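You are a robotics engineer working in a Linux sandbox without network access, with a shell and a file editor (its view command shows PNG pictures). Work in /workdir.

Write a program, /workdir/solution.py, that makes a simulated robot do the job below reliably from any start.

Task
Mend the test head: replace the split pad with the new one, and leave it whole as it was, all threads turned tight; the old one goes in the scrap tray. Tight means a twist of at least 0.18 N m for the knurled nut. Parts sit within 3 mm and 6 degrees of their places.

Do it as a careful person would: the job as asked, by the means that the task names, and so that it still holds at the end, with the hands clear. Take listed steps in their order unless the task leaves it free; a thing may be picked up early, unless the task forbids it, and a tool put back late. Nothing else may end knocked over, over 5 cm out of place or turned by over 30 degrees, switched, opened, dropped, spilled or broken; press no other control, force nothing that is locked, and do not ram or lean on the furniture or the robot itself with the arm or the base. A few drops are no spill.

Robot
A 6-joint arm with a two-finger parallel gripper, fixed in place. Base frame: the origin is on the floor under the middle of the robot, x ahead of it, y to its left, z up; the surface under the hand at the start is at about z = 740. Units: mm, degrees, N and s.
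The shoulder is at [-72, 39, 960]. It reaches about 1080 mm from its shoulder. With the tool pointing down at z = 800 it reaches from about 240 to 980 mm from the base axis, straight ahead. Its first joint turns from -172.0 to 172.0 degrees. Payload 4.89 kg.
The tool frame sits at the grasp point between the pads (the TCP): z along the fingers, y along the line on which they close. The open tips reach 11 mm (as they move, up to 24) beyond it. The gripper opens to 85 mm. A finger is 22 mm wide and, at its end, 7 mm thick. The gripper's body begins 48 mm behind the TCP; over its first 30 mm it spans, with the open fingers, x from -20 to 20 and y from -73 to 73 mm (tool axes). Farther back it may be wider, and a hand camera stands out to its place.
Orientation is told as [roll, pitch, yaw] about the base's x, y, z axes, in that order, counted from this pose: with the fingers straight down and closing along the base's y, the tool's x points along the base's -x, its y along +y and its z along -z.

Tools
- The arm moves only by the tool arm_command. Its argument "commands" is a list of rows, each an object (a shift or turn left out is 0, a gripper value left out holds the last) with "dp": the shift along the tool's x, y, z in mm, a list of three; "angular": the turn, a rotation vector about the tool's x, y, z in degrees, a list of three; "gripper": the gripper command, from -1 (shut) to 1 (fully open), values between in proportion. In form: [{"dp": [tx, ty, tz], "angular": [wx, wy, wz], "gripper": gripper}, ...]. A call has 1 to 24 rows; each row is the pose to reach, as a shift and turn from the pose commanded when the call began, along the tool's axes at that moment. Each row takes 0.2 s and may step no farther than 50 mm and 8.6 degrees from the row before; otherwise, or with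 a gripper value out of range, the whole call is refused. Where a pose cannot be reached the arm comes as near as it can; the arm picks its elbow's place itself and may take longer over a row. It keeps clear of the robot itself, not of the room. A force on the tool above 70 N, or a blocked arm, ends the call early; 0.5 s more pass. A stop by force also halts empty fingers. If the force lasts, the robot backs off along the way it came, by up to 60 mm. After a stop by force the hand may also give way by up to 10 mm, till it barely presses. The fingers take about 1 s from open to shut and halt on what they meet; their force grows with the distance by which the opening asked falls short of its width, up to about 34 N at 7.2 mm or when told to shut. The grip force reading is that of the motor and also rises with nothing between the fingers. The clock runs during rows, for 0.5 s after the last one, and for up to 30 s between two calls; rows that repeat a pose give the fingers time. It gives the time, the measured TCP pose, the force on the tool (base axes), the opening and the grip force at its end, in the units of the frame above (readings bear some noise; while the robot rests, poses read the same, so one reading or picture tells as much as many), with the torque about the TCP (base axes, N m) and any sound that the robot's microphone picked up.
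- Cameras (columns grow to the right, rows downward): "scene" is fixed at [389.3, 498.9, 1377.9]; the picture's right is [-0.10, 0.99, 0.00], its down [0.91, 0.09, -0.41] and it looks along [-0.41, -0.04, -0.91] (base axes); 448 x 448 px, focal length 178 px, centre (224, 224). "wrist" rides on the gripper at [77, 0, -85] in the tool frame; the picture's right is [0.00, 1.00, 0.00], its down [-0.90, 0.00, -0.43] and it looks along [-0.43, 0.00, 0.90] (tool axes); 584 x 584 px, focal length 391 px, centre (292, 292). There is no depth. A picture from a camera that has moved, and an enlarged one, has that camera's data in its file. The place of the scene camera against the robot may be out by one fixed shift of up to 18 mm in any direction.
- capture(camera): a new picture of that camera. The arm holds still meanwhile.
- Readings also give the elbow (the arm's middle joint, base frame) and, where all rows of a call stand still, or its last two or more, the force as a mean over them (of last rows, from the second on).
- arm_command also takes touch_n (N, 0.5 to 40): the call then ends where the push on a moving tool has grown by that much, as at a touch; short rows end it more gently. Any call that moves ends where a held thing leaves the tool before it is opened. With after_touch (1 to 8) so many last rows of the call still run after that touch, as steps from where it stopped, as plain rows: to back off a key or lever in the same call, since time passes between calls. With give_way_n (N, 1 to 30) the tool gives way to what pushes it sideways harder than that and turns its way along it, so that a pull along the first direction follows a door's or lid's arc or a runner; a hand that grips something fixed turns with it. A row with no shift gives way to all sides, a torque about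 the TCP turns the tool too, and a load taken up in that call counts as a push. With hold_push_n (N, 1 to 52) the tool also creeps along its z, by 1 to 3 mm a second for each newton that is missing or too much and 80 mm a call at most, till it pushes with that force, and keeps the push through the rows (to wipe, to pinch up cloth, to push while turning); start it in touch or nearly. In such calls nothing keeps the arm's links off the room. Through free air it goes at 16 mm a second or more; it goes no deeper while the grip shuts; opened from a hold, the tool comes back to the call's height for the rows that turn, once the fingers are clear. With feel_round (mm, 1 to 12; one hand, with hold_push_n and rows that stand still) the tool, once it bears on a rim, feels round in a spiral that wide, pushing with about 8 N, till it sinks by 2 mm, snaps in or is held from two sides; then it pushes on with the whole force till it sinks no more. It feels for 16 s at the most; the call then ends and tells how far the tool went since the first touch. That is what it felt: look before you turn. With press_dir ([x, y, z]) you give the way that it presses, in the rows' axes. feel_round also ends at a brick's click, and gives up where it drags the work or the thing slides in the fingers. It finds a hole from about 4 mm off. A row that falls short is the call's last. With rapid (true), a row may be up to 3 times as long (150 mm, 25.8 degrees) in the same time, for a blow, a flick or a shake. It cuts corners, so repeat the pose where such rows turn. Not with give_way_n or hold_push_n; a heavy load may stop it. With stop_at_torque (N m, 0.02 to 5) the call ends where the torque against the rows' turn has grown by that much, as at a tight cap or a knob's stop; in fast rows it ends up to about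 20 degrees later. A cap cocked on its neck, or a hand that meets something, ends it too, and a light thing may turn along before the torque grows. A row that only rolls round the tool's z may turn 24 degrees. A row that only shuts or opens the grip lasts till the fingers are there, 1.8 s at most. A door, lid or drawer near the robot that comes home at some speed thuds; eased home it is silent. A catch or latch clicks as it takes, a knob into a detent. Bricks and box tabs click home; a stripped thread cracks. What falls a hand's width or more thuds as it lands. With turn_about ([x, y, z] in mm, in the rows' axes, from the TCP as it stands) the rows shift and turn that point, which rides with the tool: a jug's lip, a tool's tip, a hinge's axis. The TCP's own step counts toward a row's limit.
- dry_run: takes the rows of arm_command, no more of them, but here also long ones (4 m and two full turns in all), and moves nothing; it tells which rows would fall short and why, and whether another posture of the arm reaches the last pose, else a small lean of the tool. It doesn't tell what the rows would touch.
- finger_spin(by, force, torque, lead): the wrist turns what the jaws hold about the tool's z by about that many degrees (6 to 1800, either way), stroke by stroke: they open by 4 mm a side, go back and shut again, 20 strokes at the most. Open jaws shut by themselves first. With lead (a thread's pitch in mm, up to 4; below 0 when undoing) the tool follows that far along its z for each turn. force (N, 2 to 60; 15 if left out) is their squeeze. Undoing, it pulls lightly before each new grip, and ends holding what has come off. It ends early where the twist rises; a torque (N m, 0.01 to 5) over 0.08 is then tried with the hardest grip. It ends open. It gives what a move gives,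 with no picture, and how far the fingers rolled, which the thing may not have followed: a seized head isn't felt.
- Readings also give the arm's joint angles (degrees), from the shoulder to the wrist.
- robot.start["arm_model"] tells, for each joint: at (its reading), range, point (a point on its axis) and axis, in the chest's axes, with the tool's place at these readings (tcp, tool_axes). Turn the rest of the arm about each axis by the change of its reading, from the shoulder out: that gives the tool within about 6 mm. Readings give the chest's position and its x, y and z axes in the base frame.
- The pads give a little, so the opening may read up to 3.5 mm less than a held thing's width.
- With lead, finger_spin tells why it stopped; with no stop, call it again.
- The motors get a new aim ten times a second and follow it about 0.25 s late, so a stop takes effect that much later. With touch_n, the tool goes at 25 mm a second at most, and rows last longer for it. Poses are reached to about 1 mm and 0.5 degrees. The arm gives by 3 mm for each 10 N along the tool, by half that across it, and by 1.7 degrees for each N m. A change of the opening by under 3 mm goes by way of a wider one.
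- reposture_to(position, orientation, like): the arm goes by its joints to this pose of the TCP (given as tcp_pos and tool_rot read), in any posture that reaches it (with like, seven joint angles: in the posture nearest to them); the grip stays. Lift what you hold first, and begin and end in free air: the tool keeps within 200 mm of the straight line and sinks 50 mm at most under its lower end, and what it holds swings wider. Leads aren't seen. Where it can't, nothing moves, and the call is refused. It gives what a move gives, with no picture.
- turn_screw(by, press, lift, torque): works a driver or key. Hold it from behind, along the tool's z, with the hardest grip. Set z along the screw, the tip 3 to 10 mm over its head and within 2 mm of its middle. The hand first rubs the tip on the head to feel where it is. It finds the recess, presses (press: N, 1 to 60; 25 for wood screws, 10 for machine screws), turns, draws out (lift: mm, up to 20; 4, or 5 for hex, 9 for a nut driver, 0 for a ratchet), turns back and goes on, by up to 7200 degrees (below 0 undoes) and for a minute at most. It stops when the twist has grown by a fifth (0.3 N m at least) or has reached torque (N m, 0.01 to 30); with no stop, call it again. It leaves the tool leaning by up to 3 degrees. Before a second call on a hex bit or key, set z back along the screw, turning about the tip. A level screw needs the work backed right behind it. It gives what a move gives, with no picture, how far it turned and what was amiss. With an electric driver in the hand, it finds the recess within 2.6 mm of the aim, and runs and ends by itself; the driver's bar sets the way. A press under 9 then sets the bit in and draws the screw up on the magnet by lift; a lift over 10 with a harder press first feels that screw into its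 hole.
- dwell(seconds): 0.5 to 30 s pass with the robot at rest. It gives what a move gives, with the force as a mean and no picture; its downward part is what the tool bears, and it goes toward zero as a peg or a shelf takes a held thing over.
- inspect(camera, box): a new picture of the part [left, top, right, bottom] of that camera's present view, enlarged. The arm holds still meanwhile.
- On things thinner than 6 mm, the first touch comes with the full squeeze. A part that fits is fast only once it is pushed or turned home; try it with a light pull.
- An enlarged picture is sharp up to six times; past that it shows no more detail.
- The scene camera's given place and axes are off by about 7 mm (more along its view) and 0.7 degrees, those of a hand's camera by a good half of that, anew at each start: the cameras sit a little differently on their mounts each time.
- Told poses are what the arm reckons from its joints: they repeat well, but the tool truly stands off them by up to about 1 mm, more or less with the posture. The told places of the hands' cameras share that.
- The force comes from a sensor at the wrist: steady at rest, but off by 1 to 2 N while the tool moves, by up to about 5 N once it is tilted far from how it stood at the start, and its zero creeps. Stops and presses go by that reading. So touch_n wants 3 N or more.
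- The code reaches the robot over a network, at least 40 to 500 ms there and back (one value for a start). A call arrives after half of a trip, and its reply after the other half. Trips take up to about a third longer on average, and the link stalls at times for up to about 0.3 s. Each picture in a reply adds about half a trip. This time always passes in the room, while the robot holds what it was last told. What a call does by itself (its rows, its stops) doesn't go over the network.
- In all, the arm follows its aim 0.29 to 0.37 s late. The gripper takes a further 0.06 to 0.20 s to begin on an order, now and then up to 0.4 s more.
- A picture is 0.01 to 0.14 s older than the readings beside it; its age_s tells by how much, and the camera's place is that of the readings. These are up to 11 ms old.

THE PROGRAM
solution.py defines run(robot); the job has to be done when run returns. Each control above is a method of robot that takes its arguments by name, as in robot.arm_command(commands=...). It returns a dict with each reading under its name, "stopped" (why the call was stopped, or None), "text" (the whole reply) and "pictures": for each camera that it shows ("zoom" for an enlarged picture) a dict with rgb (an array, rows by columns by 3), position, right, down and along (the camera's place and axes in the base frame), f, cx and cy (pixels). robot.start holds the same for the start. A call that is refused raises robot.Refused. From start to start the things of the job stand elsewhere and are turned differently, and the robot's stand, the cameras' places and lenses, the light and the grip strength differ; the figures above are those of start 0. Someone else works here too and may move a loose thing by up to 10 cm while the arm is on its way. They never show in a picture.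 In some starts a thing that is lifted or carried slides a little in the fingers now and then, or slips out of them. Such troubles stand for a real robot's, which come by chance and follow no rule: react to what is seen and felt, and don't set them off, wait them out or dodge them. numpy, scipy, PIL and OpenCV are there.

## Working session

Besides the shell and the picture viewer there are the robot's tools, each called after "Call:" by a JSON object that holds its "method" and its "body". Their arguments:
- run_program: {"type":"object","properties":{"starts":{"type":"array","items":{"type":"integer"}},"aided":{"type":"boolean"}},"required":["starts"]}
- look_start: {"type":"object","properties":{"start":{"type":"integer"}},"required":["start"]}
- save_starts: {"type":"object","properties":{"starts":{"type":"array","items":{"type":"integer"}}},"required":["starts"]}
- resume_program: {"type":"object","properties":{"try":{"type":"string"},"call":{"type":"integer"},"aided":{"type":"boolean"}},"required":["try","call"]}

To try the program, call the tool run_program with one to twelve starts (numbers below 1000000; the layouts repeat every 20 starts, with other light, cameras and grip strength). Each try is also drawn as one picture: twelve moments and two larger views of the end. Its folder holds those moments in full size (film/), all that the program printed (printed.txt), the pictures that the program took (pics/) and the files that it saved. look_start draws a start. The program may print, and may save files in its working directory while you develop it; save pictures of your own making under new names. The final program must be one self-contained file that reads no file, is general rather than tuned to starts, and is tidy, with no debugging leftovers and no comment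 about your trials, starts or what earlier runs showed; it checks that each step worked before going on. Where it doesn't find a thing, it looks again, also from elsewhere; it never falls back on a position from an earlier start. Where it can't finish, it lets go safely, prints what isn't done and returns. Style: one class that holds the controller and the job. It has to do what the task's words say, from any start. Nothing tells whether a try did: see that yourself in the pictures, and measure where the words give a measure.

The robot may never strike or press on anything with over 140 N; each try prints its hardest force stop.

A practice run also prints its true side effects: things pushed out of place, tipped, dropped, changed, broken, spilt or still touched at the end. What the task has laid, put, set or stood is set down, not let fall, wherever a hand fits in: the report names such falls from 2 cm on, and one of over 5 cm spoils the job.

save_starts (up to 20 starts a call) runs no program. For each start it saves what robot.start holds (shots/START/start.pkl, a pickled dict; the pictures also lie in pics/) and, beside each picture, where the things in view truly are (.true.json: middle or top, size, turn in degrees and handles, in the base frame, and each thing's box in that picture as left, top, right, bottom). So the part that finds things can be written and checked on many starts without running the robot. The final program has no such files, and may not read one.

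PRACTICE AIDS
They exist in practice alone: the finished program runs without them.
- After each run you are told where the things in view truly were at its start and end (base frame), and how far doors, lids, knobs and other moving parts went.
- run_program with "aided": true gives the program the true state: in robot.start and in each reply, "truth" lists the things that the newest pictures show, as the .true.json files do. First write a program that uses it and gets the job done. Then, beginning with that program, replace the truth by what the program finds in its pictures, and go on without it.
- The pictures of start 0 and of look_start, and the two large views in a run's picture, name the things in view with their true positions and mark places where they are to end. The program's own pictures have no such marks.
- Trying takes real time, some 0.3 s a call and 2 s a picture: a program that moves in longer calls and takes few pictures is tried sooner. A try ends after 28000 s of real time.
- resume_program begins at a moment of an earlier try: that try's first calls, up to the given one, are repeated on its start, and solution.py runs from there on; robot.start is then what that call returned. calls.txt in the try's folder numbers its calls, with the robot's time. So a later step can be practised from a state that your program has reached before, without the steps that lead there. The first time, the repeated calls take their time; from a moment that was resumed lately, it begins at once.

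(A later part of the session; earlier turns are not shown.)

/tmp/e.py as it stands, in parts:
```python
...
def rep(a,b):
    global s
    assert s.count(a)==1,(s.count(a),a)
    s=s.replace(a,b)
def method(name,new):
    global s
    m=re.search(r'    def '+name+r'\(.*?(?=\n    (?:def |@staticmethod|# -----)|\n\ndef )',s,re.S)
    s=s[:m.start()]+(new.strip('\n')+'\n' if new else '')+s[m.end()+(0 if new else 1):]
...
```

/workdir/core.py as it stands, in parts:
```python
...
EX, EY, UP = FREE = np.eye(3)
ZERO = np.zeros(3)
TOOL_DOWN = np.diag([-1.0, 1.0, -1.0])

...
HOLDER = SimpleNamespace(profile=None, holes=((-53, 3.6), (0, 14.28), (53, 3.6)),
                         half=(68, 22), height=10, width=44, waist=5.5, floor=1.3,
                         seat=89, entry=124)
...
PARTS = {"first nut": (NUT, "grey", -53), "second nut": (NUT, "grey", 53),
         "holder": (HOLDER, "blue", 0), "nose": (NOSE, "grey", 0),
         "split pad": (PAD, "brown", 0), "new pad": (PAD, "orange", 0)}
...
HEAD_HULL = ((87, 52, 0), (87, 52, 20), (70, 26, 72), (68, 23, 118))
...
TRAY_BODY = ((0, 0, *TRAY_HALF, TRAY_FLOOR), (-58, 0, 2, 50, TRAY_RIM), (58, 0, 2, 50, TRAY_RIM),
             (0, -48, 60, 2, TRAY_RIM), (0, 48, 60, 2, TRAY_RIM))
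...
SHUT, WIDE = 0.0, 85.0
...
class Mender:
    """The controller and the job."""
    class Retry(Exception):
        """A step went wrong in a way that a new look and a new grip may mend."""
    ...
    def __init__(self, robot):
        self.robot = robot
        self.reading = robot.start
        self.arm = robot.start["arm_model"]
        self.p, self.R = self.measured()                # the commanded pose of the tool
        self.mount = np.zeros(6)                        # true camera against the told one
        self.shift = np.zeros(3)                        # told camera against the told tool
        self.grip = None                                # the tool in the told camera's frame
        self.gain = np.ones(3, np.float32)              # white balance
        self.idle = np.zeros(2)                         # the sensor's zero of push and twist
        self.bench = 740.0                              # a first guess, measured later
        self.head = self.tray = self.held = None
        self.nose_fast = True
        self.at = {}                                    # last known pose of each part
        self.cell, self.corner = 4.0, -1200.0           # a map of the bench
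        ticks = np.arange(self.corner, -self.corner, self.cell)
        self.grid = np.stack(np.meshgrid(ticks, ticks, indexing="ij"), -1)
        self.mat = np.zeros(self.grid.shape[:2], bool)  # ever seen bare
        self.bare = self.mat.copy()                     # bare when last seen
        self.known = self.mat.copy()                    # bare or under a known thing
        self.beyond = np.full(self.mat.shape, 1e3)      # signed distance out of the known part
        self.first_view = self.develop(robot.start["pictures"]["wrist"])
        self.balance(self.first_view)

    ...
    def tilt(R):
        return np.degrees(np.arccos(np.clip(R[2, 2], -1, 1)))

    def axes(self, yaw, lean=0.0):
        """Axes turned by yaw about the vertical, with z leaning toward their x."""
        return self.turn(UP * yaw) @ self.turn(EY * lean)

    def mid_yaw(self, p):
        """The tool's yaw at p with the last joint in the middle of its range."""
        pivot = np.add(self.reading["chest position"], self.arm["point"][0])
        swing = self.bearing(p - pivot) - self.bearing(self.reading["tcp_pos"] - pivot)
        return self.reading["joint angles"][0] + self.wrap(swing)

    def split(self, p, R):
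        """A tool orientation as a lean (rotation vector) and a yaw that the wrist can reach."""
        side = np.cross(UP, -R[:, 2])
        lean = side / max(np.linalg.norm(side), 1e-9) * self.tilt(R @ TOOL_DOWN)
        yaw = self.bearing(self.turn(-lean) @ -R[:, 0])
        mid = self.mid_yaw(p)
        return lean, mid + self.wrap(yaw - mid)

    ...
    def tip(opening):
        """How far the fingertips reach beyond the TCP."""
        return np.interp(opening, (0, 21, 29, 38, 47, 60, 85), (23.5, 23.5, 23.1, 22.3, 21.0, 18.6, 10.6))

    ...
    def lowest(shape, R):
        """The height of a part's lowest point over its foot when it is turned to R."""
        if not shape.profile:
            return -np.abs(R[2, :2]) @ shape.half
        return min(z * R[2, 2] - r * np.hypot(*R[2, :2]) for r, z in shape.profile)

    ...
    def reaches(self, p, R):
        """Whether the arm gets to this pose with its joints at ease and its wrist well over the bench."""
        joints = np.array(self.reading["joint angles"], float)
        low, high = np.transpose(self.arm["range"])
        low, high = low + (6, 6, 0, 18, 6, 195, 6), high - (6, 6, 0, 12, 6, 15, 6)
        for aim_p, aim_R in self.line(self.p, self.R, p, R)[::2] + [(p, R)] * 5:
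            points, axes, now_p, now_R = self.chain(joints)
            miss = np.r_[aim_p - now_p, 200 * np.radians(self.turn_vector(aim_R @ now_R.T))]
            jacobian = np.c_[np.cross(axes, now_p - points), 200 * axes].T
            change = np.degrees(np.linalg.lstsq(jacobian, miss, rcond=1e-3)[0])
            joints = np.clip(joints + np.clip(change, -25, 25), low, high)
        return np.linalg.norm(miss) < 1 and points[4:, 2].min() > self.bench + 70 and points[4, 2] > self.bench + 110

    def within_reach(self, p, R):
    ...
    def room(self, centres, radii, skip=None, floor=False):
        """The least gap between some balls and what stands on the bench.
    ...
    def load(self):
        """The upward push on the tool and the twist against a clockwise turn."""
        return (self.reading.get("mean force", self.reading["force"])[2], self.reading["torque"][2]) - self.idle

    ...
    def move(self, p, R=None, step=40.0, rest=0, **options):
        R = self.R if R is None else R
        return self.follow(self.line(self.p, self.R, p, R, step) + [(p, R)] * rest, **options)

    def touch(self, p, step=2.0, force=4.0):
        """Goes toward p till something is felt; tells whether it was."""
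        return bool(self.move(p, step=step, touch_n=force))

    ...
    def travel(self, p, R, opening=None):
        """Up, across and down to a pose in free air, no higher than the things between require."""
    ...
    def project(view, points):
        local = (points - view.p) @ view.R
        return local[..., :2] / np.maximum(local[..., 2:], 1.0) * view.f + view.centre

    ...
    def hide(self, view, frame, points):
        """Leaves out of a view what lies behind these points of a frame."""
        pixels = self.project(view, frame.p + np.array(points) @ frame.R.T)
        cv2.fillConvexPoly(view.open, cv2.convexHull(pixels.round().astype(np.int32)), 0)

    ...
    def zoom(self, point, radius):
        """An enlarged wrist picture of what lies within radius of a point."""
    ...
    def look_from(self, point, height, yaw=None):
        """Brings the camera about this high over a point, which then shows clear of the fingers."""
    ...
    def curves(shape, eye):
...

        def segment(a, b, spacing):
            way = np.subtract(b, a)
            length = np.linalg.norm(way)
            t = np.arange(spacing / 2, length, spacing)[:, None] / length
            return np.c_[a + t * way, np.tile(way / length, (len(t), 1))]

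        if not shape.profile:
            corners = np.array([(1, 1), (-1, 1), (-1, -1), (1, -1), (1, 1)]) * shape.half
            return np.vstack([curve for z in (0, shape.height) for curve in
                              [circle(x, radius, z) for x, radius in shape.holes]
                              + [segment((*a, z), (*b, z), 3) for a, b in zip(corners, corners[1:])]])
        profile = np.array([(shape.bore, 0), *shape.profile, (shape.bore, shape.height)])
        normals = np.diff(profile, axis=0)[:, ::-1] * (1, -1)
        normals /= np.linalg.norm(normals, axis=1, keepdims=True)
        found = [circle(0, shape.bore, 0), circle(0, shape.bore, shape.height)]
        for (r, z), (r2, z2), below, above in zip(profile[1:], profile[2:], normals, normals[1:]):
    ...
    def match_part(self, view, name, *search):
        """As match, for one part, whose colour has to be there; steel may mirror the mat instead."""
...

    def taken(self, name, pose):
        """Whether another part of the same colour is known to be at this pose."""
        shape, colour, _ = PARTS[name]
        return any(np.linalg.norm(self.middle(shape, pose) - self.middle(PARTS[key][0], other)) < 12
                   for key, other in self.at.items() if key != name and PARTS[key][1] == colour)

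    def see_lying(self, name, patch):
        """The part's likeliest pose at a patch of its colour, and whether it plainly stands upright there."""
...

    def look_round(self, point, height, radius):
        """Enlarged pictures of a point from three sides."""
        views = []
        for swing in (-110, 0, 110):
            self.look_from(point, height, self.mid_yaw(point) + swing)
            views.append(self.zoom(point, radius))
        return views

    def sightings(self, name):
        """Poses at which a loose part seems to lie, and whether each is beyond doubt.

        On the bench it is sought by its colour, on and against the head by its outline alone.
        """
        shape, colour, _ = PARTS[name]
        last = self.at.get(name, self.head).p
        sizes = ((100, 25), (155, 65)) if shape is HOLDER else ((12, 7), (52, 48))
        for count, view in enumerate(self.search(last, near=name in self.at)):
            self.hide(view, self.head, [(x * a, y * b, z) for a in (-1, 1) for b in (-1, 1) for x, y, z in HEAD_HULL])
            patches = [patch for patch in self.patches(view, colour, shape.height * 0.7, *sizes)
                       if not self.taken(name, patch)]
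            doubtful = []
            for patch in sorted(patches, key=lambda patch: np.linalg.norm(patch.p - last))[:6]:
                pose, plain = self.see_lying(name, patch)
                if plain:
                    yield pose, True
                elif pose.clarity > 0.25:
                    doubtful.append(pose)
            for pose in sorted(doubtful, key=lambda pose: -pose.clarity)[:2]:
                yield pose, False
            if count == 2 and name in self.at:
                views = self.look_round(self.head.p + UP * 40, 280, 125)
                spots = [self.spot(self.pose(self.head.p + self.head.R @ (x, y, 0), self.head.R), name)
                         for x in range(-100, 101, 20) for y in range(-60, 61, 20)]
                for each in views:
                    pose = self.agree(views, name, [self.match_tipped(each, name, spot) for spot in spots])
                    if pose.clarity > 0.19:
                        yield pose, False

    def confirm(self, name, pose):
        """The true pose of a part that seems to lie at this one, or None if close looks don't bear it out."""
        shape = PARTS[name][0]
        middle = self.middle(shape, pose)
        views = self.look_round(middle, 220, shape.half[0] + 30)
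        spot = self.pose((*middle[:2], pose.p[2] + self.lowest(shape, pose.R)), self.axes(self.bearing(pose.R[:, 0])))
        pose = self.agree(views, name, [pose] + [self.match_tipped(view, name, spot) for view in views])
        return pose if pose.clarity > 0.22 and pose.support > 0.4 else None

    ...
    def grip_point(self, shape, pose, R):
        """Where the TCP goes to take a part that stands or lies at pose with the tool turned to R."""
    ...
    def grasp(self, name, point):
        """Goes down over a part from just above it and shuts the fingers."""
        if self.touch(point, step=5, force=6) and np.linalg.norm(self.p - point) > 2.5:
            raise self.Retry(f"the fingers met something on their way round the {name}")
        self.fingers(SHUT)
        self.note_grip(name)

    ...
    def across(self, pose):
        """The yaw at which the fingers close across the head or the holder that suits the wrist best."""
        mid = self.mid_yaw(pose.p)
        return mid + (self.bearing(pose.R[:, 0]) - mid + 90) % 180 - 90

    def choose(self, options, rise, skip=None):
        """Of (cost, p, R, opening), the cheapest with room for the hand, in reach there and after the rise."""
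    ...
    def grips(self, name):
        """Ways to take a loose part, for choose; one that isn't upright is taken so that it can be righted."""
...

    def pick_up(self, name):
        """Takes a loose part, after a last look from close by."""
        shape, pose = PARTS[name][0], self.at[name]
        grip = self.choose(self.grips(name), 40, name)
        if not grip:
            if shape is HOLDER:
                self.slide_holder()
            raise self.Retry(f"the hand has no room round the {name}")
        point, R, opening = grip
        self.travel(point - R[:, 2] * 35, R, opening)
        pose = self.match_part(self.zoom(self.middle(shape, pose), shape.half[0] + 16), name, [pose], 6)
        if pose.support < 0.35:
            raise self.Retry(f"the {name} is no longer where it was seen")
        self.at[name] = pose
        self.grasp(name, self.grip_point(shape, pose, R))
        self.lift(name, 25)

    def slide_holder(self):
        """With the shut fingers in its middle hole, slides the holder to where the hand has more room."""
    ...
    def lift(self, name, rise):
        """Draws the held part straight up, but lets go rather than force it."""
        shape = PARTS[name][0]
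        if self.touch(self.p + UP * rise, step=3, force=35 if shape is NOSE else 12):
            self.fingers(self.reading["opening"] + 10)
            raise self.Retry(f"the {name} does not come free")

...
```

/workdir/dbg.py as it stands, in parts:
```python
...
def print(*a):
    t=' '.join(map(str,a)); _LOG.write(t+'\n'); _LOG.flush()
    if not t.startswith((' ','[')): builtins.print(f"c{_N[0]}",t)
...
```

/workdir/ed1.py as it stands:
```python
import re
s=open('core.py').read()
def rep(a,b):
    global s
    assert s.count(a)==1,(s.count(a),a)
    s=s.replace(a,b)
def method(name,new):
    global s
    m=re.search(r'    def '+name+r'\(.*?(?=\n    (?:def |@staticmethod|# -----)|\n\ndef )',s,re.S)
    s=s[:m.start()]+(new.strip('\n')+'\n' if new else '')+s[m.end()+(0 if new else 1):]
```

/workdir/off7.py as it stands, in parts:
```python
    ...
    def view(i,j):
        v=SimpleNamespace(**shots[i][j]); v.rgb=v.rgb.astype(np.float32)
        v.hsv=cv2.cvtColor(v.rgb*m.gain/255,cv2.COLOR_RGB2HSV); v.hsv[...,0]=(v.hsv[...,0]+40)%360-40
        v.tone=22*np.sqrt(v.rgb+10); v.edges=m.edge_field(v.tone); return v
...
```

View /tmp/m.png

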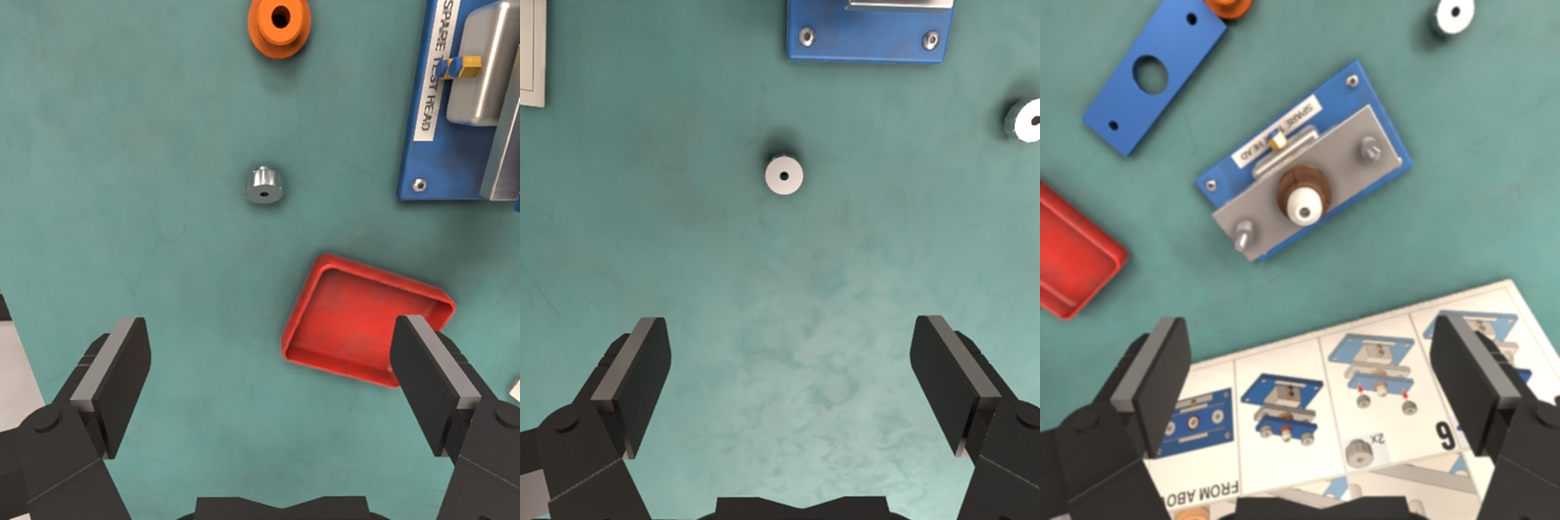

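```bash
cd /workdir && cat ed1.py - > /tmp/e.py <<'EOF'
method('taken','''
    def taken(self, name, pose):
        """Whether another round part is known to be where this one seems to be."""
        middles = {key: self.middle(PARTS[key][0], each) for key, each in {**self.at, name: pose}.items()}
        return any(np.linalg.norm(middle - middles[name]) < 15
                   for key, middle in middles.items() if key != name and "holder" not in (key, name))
''')
rep('''            self.hide(view, self.head, [(x * a, y * b, z) for a in (-1, 1) for b in (-1, 1) for x, y, z in HEAD_HULL])
''','''            self.hide(view, self.head, [(a * x, b * y, z) for a, b in CORNERS for x, y, z in HEAD_HULL])
            for x, y, *half, top in TRAY_BODY[1:] if colour == "grey" else ():      # a wall bears a white label
                self.hide(view, self.tray, [(x + a * half[0], y + b * half[1], z) for a, b in CORNERS for z in (0, top)])
''')
rep("TOOL_DOWN = np.diag","CORNERS = ((1, 1), (-1, 1), (-1, -1), (1, -1))\nTOOL_DOWN = np.diag")
rep("corners = np.array([(1, 1), (-1, 1), (-1, -1), (1, -1), (1, 1)]) * shape.half","corners = np.array(CORNERS + CORNERS[:1]) * shape.half")
method('look_round','''
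    def look_round(self, point, height, radius):
        """Enlarged pictures of a point from three sides, as far as the arm gets there."""
        views = []
        for swing in (-110, 0, 110):
            self.look_from(point, height, self.mid_yaw(point) + swing)
            views.append(self.zoom(point, radius))
        return [view for view in views if (np.abs(self.project(view, point) / view.centre - 1) < 0.6).all()]
''')
rep("return pose if pose.clarity > 0.22 and pose.support > 0.4 else None","return pose if pose.clarity > 0.22 and pose.support > 0.45 else None")
rep('''        spot = self.pose((*middle[:2], pose.p[2] + self.lowest''','''        if len(views) < 2:
            return None
        spot = self.pose((*middle[:2], pose.p[2] + self.lowest''')
rep('''        return np.linalg.norm(miss) < 1 and points[4:, 2].min() > self.bench + 70 and points[4, 2] > self.bench + 110
''','''        return np.linalg.norm(miss) < 1 and self.room(points[4:6], 65, floor=True) > 5 and points[4, 2] > self.bench + 110
''')
rep("with its joints at ease and its wrist well over the bench.","with its joints at ease and its wrist clear of everything.")
method('pick_up','''
    def pick_up(self, name):
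        """Takes a loose part, after a last look from close by; a crowded one is first slid clear."""
        shape, pose = PARTS[name][0], self.at[name]
        grip = self.choose(self.grips(name), 40, name)
        if not grip or np.linalg.norm(pose.p - self.balked) < 4:
            self.slide(name)
            raise self.Retry(f"the hand had no room round the {name}")
        point, R, opening = grip
        self.travel(point - R[:, 2] * 35, R, opening)
        pose = self.match_part(self.zoom(self.middle(shape, pose), shape.half[0] + 16), name, [pose], 6)
        if pose.support < 0.35:
            raise self.Retry(f"the {name} is no longer where it was seen")
        self.at[name], self.balked = pose, pose.p
        self.grasp(name, self.grip_point(shape, pose, R))
        self.balked = ZERO
        self.lift(name, 25)
''')
rep('''        self.nose_fast = True
''','''        self.nose_fast = True
        self.balked = ZERO                              # where a part could not be grasped
''')
method('slide_holder','''
    def slide(self, name):
        """With the shut fingers on a part, or in the holder's middle hole, slides it into the open."""
        shape, pose = PARTS[name][0], self.at[name]
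        middle, hull, ground = self.middle(shape, pose), self.hull(shape, pose), pose.p[2] + self.lowest(shape, pose.R)
        ways = [self.axes(yaw)[:, 0] * (35 if shape is HOLDER else 18) for yaw in range(0, 360, 20)]
        ways = [way for way in ways if abs(self.spot(self.pose(middle + way, pose.R), name).p[2] - ground) < 5]
        point = middle + UP * (self.tip(SHUT) + (shape is not HOLDER) * (middle[2] - ground) - 2.5)
        choice = self.choose([(0, point, self.axes(self.across(pose) + turn) @ TOOL_DOWN, SHUT)
                              for turn in (0, 45, -45, 90, -90)], 30, name)
        self.balked = ZERO
        if choice and ways:
            way = max(ways, key=lambda way: sum(self.room(each + way * [[0.5], [1]], 0, name) for each in hull))
            self.travel(point + UP * 30, choice[1], SHUT)
            self.touch(point)
            self.touch(self.p + way, force=10)
            self.move(self.p + UP * 30, step=10)
''')
open('core.py','w').write(s)
EOF
python3 /tmp/e.py
cat > /tmp/t.py <<'EOF'
import sys; sys.path.insert(0,'/workdir')
from off7 import *
import core_v3
for run in sorted(glob.glob('runs/019_*')+glob.glob('runs/018_*')+glob.glob('runs/020_*')):
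    fs=sorted(glob.glob(run+'/state_*.pkl'),key=lambda f:int(f.split('_')[-1][:-4]))
    if len(fs)<7: continue
    m=Mender.__new__(Mender); m.__dict__.update(pickle.load(open(fs[6],'rb'))[2])
    t=np.arange(m.corner,-m.corner,m.cell); m.grid=np.stack(np.meshgrid(t,t,indexing='ij'),-1)
    out=[]
    for name in PARTS:
        g=m.choose(m.grips(name),40,name)
        m.reaches=lambda p,R: core_v3.Mender.reaches(m,p,R)
        h=m.choose(m.grips(name),40,name); del m.reaches
        out.append('none' if not g else f"{m.tilt(g[1]@TOOL_DOWN):.0f}/{g[2]-PARTS[name][0].width:.0f}{'' if np.allclose(g[1],h[1]) else ' DIFF'}")
    print(run,out)
EOF
python3 /tmp/t.py
```

```text
runs/018_start0 ['0/18', '0/18', '0/18', '0/18', '0/18', '0/18']
runs/018_start1 ['0/18', '0/18', '0/18', '0/18', '0/18', '0/18']
runs/018_start10 ['0/18', '0/18', '0/18', '0/18', '0/18', '7/18']
runs/018_start11 ['0/18', '0/18', '0/18', '0/18', '0/18', '7/18']
runs/018_start15 ['0/18', '0/18', '0/18', '0/18', '0/18', '7/18']
runs/018_start2 ['0/18', '0/18', '0/18', '0/18', '0/18', '7/18']
runs/019_start12 ['0/18', '0/18', '0/18', '0/18', '0/18', '7/18']
runs/019_start13 ['0/18', '0/18', '0/18', '0/18', '0/18', '7/18']
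runs/019_start14 ['0/18', '0/18', '0/18', '0/18', '0/18', '0/18']
runs/019_start17 ['0/18', '0/18', '0/18', '0/18', '0/18', '0/18']
runs/019_start3 ['0/18', '0/18', '0/18', '0/18', '0/18', '7/18']
runs/019_start4 ['0/18', '0/18', '0/18', '0/18', '0/18', '0/18']
runs/019_start5 ['0/18', '0/18', '0/18', '0/18', '0/18', '7/18']
runs/019_start9 ['0/18', '0/18', '0/18', '0/18', '0/18', '0/18']
runs/020_start16 ['0/18', '0/18', '0/18', '0/18', '0/18', '0/18']
runs/020_start18 ['0/18', '0/18', '0/18', '0/18', '7/18', '0/18']
runs/020_start19 ['0/18', '0/18', '0/18', '0/18', '0/18', '0/18']
runs/020_start23 ['0/18', '25/18', '0/18', '0/18', '0/18', '0/18']
runs/020_start6 ['0/18', '0/18', '0/18', '0/18', '0/18', '0/18']
runs/020_start7 ['0/18', '0/18', '0/18', '0/18', '7/18', '0/18']
runs/020_start8 ['0/18', '0/18', '0/18', '0/18', '7/18', '0/18']
```

```bash
cd /workdir && ls && wc -l core.py && sed -n 1,420p core.py
```

```text
a.png
b.png
base.py
cal.pkl
core.py
core_v1.py
core_v2.py
core_v3.py
dbg.py
drill.py
ed1.py
exp1.py
exp10.py
exp2.py
exp3.py
exp4.py
exp5.py
exp6.py
exp7.py
exp8.py
exp9.py
geo.py
geo2.py
geo3.py
held.sh
inj.py
lg.sh
m_scene.png
m_wrist.png
mk9.py
mont.py
off1.py
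off2.py
off3.py
off4.py
off5.py
off6.py
off7.py
off8.py
pics
runs
shots
solution.py
st9.pkl
start0
tab.py
tmp
1339 core.py
"""Mends the test head: its split seal pad goes in the scrap tray, the new one in its place.

The head is stripped (nuts, holder, nose, pad) and built up again in the leaflet's order.
Everything is found with the wrist camera, by colour first and then by fitting the outline
of the part. Lengths are in mm and angles in degrees. A part's pose (p, R) is the middle
of its foot and its axes.
"""
from types import SimpleNamespace

import cv2
import numpy as np
from scipy.optimize import least_squares
from scipy.spatial.transform import Rotation

EX, EY, UP = FREE = np.eye(3)
ZERO = np.zeros(3)
CORNERS = ((1, 1), (-1, 1), (-1, -1), (1, -1))
TOOL_DOWN = np.diag([-1.0, 1.0, -1.0])

# profile: (radius, height) up the outside; half: half length and width; width: between the
# fingers; waist: height of the grip; floor: lowest height for the fingertips; seat: its foot
# over the bench when fitted; entry: top of what it goes over.
NUT = SimpleNamespace(profile=((7.7, 0), (7.7, 6), (13.04, 6.01), (13.6, 7), (13.6, 17), (13.04, 18)),
                      bore=3.3, half=(14, 14), height=18, width=27.5, waist=12, floor=3.5,
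                      seat=99, entry=108.5)
NOSE = SimpleNamespace(profile=((10.5, 0), (10.5, 10), (5.5, 18)),
                       bore=3.32, half=(10.5, 10.5), height=18, width=20.8, waist=5.5, floor=1.8,
                       seat=106, entry=115)
PAD = SimpleNamespace(profile=((19.05, 0), (19.05, 8.8), (13.37, 8.81), (13.37, 23.45), (11.83, 24.93)),
                      bore=5.54, half=(19, 19), height=24.93, width=26.6, waist=17, floor=11,
                      seat=80, entry=115)
HOLDER = SimpleNamespace(profile=None, holes=((-53, 3.6), (0, 14.28), (53, 3.6)),
                         half=(68, 22), height=10, width=44, waist=5.5, floor=1.3,
                         seat=89, entry=124)
# name: shape, colour, place along the head
PARTS = {"first nut": (NUT, "grey", -53), "second nut": (NUT, "grey", 53),
         "holder": (HOLDER, "blue", 0), "nose": (NOSE, "grey", 0),
         "split pad": (PAD, "brown", 0), "new pad": (PAD, "orange", 0)}
NUTS = ("first nut", "second nut")
# The fixed body of the head and the tray as boxes: middle (x, y), half length, half width, top.
HEAD_BODY = ((0, 0, 85, 50, 16), (0, 0, 33, 31, 52), (0, 0, 7, 46, 52), (0, 0, 69, 25, 72),
             (0, 0, 19, 19, 80), (-53, 0, 6, 6, 109), (0, 0, 5, 5, 115), (53, 0, 6, 6, 109))
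HEAD_HULL = ((87, 52, 0), (87, 52, 20), (70, 26, 72), (68, 23, 118))
TRAY_HALF, TRAY_RIM, TRAY_FLOOR = (60, 50), 26, 4
TRAY_BODY = ((0, 0, *TRAY_HALF, TRAY_FLOOR), (-58, 0, 2, 50, TRAY_RIM), (58, 0, 2, 50, TRAY_RIM),
             (0, -48, 60, 2, TRAY_RIM), (0, 48, 60, 2, TRAY_RIM))
# Ranges of hue, saturation and value.
COLOURS = {"mat": ((145, 198), (0.17, 0.6), (0.1, 2)), "blue": ((202, 235), (0.42, 1), (0.1, 2)),
           "red": ((-15, 11), (0.5, 1), (0.1, 2)), "orange": ((14, 34), (0.68, 1), (0.25, 2)),
           "brown": ((12, 36), (0.3, 0.68), (0.08, 0.75)), "grey": ((-40, 320), (0, 0.17), (0.2, 2))}
MAT_TINT = np.array([0.69, 1.0, 0.974])

PITCH, THREAD_START = 1.0, 6.0      # a nut rests this far over its seat before it is turned
ROW_TURN, ROW_ROLL, STROKE = 8.2, 22.5, 270
SNUG, TIGHT = 0.08, 0.27            # N m; the task asks for 0.18
SHUT, WIDE = 0.0, 85.0
ATTEMPTS = 12


class Mender:
    """The controller and the job."""

    class Retry(Exception):
        """A step went wrong in a way that a new look and a new grip may mend."""

    class Unfinished(Exception):
        """The job can't go on."""

    def __init__(self, robot):
        self.robot = robot
        self.reading = robot.start
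        self.arm = robot.start["arm_model"]
        self.p, self.R = self.measured()                # the commanded pose of the tool
        self.mount = np.zeros(6)                        # true camera against the told one
        self.shift = np.zeros(3)                        # told camera against the told tool
        self.grip = None                                # the tool in the told camera's frame
        self.gain = np.ones(3, np.float32)              # white balance
        self.idle = np.zeros(2)                         # the sensor's zero of push and twist
        self.bench = 740.0                              # a first guess, measured later
        self.head = self.tray = self.held = None
        self.nose_fast = True
        self.balked = ZERO                              # where a part could not be grasped
        self.at = {}                                    # last known pose of each part
        self.cell, self.corner = 4.0, -1200.0           # a map of the bench
        ticks = np.arange(self.corner, -self.corner, self.cell)
        self.grid = np.stack(np.meshgrid(ticks, ticks, indexing="ij"), -1)
        self.mat = np.zeros(self.grid.shape[:2], bool)  # ever seen bare
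        self.bare = self.mat.copy()                     # bare when last seen
        self.known = self.mat.copy()                    # bare or under a known thing
        self.beyond = np.full(self.mat.shape, 1e3)      # signed distance out of the known part
        self.first_view = self.develop(robot.start["pictures"]["wrist"])
        self.balance(self.first_view)

    # ------------------------------------------------------------------ geometry

    @staticmethod
    def pose(p, R, **more):
        return SimpleNamespace(p=np.array(p, float), R=R, **more)

    @staticmethod
    def turn(vector):
        return cv2.Rodrigues(np.radians(np.asarray(vector, float)))[0]

    @staticmethod
    def turn_vector(R):
        return Rotation.from_matrix(R).as_rotvec(degrees=True)

    @staticmethod
    def wrap(angle):
        return (angle + 180) % 360 - 180

    @staticmethod
    def bearing(v):
        return np.degrees(np.arctan2(v[1], v[0]))

    @staticmethod
    def tilt(R):
        return np.degrees(np.arccos(np.clip(R[2, 2], -1, 1)))

    def axes(self, yaw, lean=0.0):
        """Axes turned by yaw about the vertical, with z leaning toward their x."""
        return self.turn(UP * yaw) @ self.turn(EY * lean)

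    def mid_yaw(self, p):
        """The tool's yaw at p with the last joint in the middle of its range."""
        pivot = np.add(self.reading["chest position"], self.arm["point"][0])
        swing = self.bearing(p - pivot) - self.bearing(self.reading["tcp_pos"] - pivot)
        return self.reading["joint angles"][0] + self.wrap(swing)

    def split(self, p, R):
        """A tool orientation as a lean (rotation vector) and a yaw that the wrist can reach."""
        side = np.cross(UP, -R[:, 2])
        lean = side / max(np.linalg.norm(side), 1e-9) * self.tilt(R @ TOOL_DOWN)
        yaw = self.bearing(self.turn(-lean) @ -R[:, 0])
        mid = self.mid_yaw(p)
        return lean, mid + self.wrap(yaw - mid)

    def line(self, p0, R0, p1, R1, step=40.0):
        """Tool poses from one pose to another, a row apart; a large turn begins with a quick roll."""
        (lean0, yaw0), (lean1, yaw1) = self.split(p0, R0), self.split(p1, R1)
        bend = np.linalg.norm(lean1 - lean0)
        n = int(max(np.linalg.norm(p1 - p0) / step, bend / ROW_TURN)) + 1
        roll = np.sign(yaw1 - yaw0) * max(abs(yaw1 - yaw0) + bend - n * ROW_TURN, 0)
        states = [(p0, lean0, yaw) for yaw in np.linspace(yaw0, yaw0 + roll, int(np.ceil(abs(roll) / ROW_ROLL)) + 1)[1:]]
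        states += [(p0 + (p1 - p0) * t, lean0 + (lean1 - lean0) * t, (yaw0 + roll) * (1 - t) + yaw1 * t)
                   for t in np.arange(1, n + 1) / n]
        return [(p, self.turn(lean) @ self.axes(yaw) @ TOOL_DOWN) for p, lean, yaw in states]

    @staticmethod
    def tip(opening):
        """How far the fingertips reach beyond the TCP."""
        return np.interp(opening, (0, 21, 29, 38, 47, 60, 85), (23.5, 23.5, 23.1, 22.3, 21.0, 18.6, 10.6))

    @staticmethod
    def lowest(shape, R):
        """The height of a part's lowest point over its foot when it is turned to R."""
        if not shape.profile:
            return -np.abs(R[2, :2]) @ shape.half
        return min(z * R[2, 2] - r * np.hypot(*R[2, :2]) for r, z in shape.profile)

    @staticmethod
    def middle(shape, pose):
        return pose.p + pose.R[:, 2] * shape.height / 2

    def foreground(self):
        """A point of the bench between the robot and the head."""
        return self.head.p - self.axes(self.bearing(self.head.p))[:, 0] * 160

    def seat(self, name):
        shape, _, along = PARTS[name]
        return self.head.p + self.head.R @ [along, 0, shape.seat]

    def on_head(self, name):
        """Whether the part was last known upright on or right over its stud."""
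        pose = self.at[name]
        return np.linalg.norm((pose.p - self.seat(name))[:2]) < 5 and self.tilt(pose.R) < 12

    # ------------------------------------------------------------------ reach and room

    def chain(self, joints):
        """The joints' points and axes and the tool's pose at these joint angles."""
        R, shift = np.array(self.reading["chest axes"]).T, np.array(self.reading["chest position"])
        points, axes = [], []
        for point, axis, angle in zip(self.arm["point"], self.arm["axis"], joints - self.arm["at"]):
            points.append(shift + R @ point)
            axes.append(R @ axis)
            R = R @ self.turn(np.multiply(axis, angle))
            shift = points[-1] - R @ point
        return np.array(points), np.array(axes), shift + R @ self.arm["tcp"], R @ np.transpose(self.arm["tool_axes"])

    def reaches(self, p, R):
        """Whether the arm gets to this pose with its joints at ease and its wrist clear of everything."""
        joints = np.array(self.reading["joint angles"], float)
        low, high = np.transpose(self.arm["range"])
        low, high = low + (6, 6, 0, 18, 6, 195, 6), high - (6, 6, 0, 12, 6, 15, 6)
        for aim_p, aim_R in self.line(self.p, self.R, p, R)[::2] + [(p, R)] * 5:
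            points, axes, now_p, now_R = self.chain(joints)
            miss = np.r_[aim_p - now_p, 200 * np.radians(self.turn_vector(aim_R @ now_R.T))]
            jacobian = np.c_[np.cross(axes, now_p - points), 200 * axes].T
            change = np.degrees(np.linalg.lstsq(jacobian, miss, rcond=1e-3)[0])
            joints = np.clip(joints + np.clip(change, -25, 25), low, high)
        return np.linalg.norm(miss) < 1 and self.room(points[4:6], 65, floor=True) > 5 and points[4, 2] > self.bench + 110

    def within_reach(self, p, R):
        """The point p, drawn toward the middle of the workspace as far as the arm needs."""
        radius = np.linalg.norm(p[:2])
        inward = np.r_[p[:2], 0] / radius * np.sign(550 - radius)
        for distance in range(0, 500, 15):
            if self.reaches(p + inward * distance, R):
                return p + inward * distance
        raise self.Retry("a place is out of reach")

    def boxes(self, skip=None):
        """The known things on the bench as boxes: middle, axes, half length and width, top."""
        boxes = [(thing.p + thing.R @ (x, y, 0), thing.R, half, self.bench + top)
                 for thing, body in ((self.head, HEAD_BODY), (self.tray, TRAY_BODY)) if thing
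                 for x, y, *half, top in body]
        for name, pose in self.at.items():
            if name not in (skip, self.held and self.held.name):
                shape = PARTS[name][0]
                middle = self.middle(shape, pose)
                top = middle[2] + np.abs(pose.R[2]) @ (*shape.half, shape.height / 2)
                boxes.append((middle, self.axes(self.bearing(pose.R[:, 1]) - 90), shape.half, top))
        return boxes

    def spot(self, pose, skip):
        """The pose, brought to the level of the bench or of the known thing that stands there."""
        tops = [top for middle, axes, half, top in self.boxes(skip)
                if (np.abs((pose.p - middle) @ axes)[:2] < half).all()]
        return self.pose((*pose.p[:2], max(tops, default=self.bench)), pose.R)

    def room(self, centres, radii, skip=None, floor=False):
        """The least gap between some balls and what stands on the bench.

        Whatever bounds the bare mat is taken to rise as steeply as the leaflet does.
        """
        height = centres[:, 2] - self.bench
        i, j = np.clip((centres[:, :2] - self.corner) / self.cell + 0.5, 0, len(self.mat) - 1).astype(int).T
        gaps = [np.maximum((height - 2 * self.beyond[i, j]) / 5 ** 0.5, height - 270)]
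        gaps += [height] if floor else []
        for middle, axes, half, top in self.boxes(skip):
            out = np.c_[np.abs((centres - middle) @ axes)[:, :2] - half, centres[:, 2] - top]
            gaps.append(np.linalg.norm(np.maximum(out, 0), axis=1) + np.minimum(out.max(1), 0))
        return np.min(np.array(gaps) - radii)

    def distances(self):
        """For each cell of the map, how far it is from the nearest known thing."""
        nearest = np.full(self.mat.shape, np.inf)
        for middle, axes, half, _ in self.boxes():
            out = np.abs((self.grid - middle[:2]) @ axes[:2, :2]) - half
            nearest = np.minimum(nearest, np.linalg.norm(np.maximum(out, 0), axis=-1))
        return nearest

    def chart(self):
        """Works out where the bench is known to bear nothing tall."""
        self.known |= self.mat | (self.distances() < 20)
        if self.head:                                   # the leaflet stands behind the head
            self.known |= np.linalg.norm(self.grid, axis=-1) < np.linalg.norm(self.head.p[:2]) - 40
        self.beyond = self.depth(~self.known) - self.depth(self.known)

    def depth(self, region):
        return cv2.distanceTransform(region.astype(np.uint8), cv2.DIST_L2, 5) * self.cell

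    @staticmethod
    def hull(shape, pose):
        """Points round a part at this pose."""
        box = [(x * shape.half[0], y * shape.half[1], z)
               for x in np.linspace(-1, 1, 5) for y in (-1, 0, 1) for z in (0, shape.height)]
        return pose.p + np.array(box) @ pose.R.T

    def hand_room(self, poses, opening=None, skip=None):
        """The least gap round the hand, its camera and its load over these tool poses."""
        opening = self.reading["opening"] if opening is None else opening
        half, tip = opening / 2, self.tip(opening)
        fingers = [(x, side * y, z, r) for side in (-1, 1) for x, y, z, r in (
            (-7, half + 4, tip - 4, 5), (7, half + 4, tip - 4, 5), (0, half + 6, tip - 24, 13),
            (0, half + 14, tip - 50, 19))]
        fingers += [(*point, 0) for point in self.hull(PARTS[self.held.name][0], self.held)] if self.held else []
        body = [(0, -48, -68, 24), (0, 48, -68, 24), (0, 0, -100, 42), (78, 0, -92, 33),
                (0, 0, -170, 45), (0, 0, -245, 65)]
        gaps = []
        for balls, floor in ((np.array(fingers), False), (np.array(body), True)):
            centres = np.vstack([p + balls[:, :3] @ R.T for p, R in poses])
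            gaps.append(self.room(centres, np.tile(balls[:, 3], len(poses)), skip, floor))
        return min(gaps)

    # ------------------------------------------------------------------ motion

    def measured(self):
        R = Rotation.from_euler("xyz", self.reading["tool_rot"], degrees=True).as_matrix()
        return np.array(self.reading["tcp_pos"], float), R @ TOOL_DOWN

    def load(self):
        """The upward push on the tool and the twist against a clockwise turn."""
        return (self.reading.get("mean force", self.reading["force"])[2], self.reading["torque"][2]) - self.idle

    def rows(self, poses):
        """As many of these poses (p, R and maybe an opening) as go into one call, as its rows."""
        rows, angular, last = [], np.zeros(3), self.R
        for p, R, *opening in poses[:24]:
            vector = self.turn_vector(self.R.T @ R)
            if np.linalg.norm(vector - angular) > 180:
                vector *= 1 - 360 / np.linalg.norm(vector)
            if np.linalg.norm(vector - angular) > np.linalg.norm(self.turn_vector(last.T @ R)) + 0.3:
                break
            angular, last = vector, R
            rows.append({"dp": (self.R.T @ (p - self.p)).round(3).tolist(), "angular": angular.round(3).tolist()})
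            if opening and opening[0] is not None:
                rows[-1]["gripper"] = float(np.clip(opening[0] / WIDE * 2 - 1, -1, 1))
        return rows

    def follow(self, poses, **options):
        """Takes the tool through these poses; tells why it was stopped, if it was."""
        while poses:
            rows = self.rows(poses)
            end, poses = poses[len(rows) - 1][:2], poses[len(rows):]
            self.reading = self.robot.arm_command(commands=rows, **options)
            stopped = self.reading["stopped"]
            if stopped and "on the row's line" in stopped:
                way = end[0] - self.p
                self.p = self.p + way * ((self.measured()[0] - self.p) @ way) / max(way @ way, 1e-9)
            else:
                self.p, self.R = self.measured() if stopped else end
            self.listen()
            self.check_hold()
            if stopped:
                return stopped
        return None

    def listen(self):
        """The nose snaps as it takes hold of its pin and pops as it leaves it."""
        sounds = str(self.reading.get("heard"))
        if "snap" in sounds or "pop" in sounds:
            self.nose_fast = sounds.rfind("snap") > sounds.rfind("pop")

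    def check_hold(self):
        """Notes where the held part is, and notices when the fingers have lost it."""
        if self.held:
            name, (p, R) = self.held.name, self.measured()
            self.at[name] = self.pose(p + R @ self.held.p, R @ self.held.R)
            if self.reading["opening"] < 8 or "left the tool" in (self.reading["stopped"] or ""):
                self.held = None
                raise self.Retry(f"the {name} slipped out of the fingers")

    def move(self, p, R=None, step=40.0, rest=0, **options):
        R = self.R if R is None else R
        return self.follow(self.line(self.p, self.R, p, R, step) + [(p, R)] * rest, **options)

    def touch(self, p, step=2.0, force=4.0):
        """Goes toward p till something is felt; tells whether it was."""
        return bool(self.move(p, step=step, touch_n=force))

    def rolled(self, angle, rise=0.0, step=ROW_ROLL):
        """The poses of a roll about the tool's z, clockwise from above, with a steady rise."""
        n = int(np.ceil(abs(angle) / step)) or 1
        return [(self.p + UP * rise * k / n, self.R @ self.turn(UP * angle * k / n)) for k in range(1, n + 1)]

    def fingers(self, opening):
        if opening > SHUT:
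            self.held = None
        self.follow([(self.p, self.R, opening)])

    def travel(self, p, R, opening=None):
        """Up, across and down to a pose in free air, no higher than the things between require."""
        widest = max(self.reading["opening"], opening or 0)
        levels = np.arange(max(self.p[2], p[2]), max(self.p[2], p[2], self.bench + 320) + 1, 12)
        for level in levels:
            over = [np.r_[end[:2], level] for end in (self.p, p)]
            if self.hand_room([(over[0], self.R)] + self.line(over[0], self.R, over[1], R, 15), widest) > 10:
                break
        stops = [(self.p, self.R)]
        if level > self.p[2] + 1:
            stops.append((self.within_reach(over[0], self.R), self.R))
        if level > p[2] + 1:
            stops.append((self.within_reach(over[1], R), R))
        poses = []
        for start, end in zip(stops, stops[1:] + [(p, R)]):
            poses += self.line(*start, *end) + [end]
        stopped = self.follow([(*poses[0], opening)] + poses[1:])
        if stopped:
            raise self.Retry(f"a move was cut short ({stopped})")
        self.trim()

    def trim(self):
        """In free air, draws the reckoned command and the sensor's zero toward the readings."""
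        p, R = self.measured()
        self.p = self.p + 0.5 * (p - self.p)
        self.R = self.turn(0.5 * self.turn_vector(R @ self.R.T)) @ self.R
        self.idle += 0.4 * self.load()

    # ------------------------------------------------------------------ pictures

    def eye(self, view, mount=None):
        """Sets the true place of a view's camera."""
        mount = self.mount if mount is None else mount
        view.p = view.told.p - self.shift + view.told.R @ mount[:3]
        view.R = view.told.R @ self.turn(mount[3:6])
        return view

    @staticmethod
    def project(view, points):
        local = (points - view.p) @ view.R
        return local[..., :2] / np.maximum(local[..., 2:], 1.0) * view.f + view.centre

    @staticmethod
    def cast(view, pixels, z):
        """Where the rays through these pixels meet the level z."""
        rays = np.c_[(pixels - view.centre) / view.f, np.ones(len(pixels))] @ view.R.T
        return view.p + rays * ((z - view.p[2]) / np.minimum(rays[:, 2:], -0.05))

    @staticmethod
    def sample(image, pixels):
        return cv2.remap(image, pixels.astype(np.float32), None, cv2.INTER_LINEAR)

    def develop(self, picture):
        """A picture with its camera, its colours, its edges and the part that the hand leaves open."""
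        told = self.pose(picture["position"], np.transpose([picture[key] for key in ("right", "down", "along")]))
        tool = self.pose(*self.measured())
        if self.grip:
            tool = self.pose(told.p - self.shift + told.R @ self.grip.p, told.R @ self.grip.R)
```

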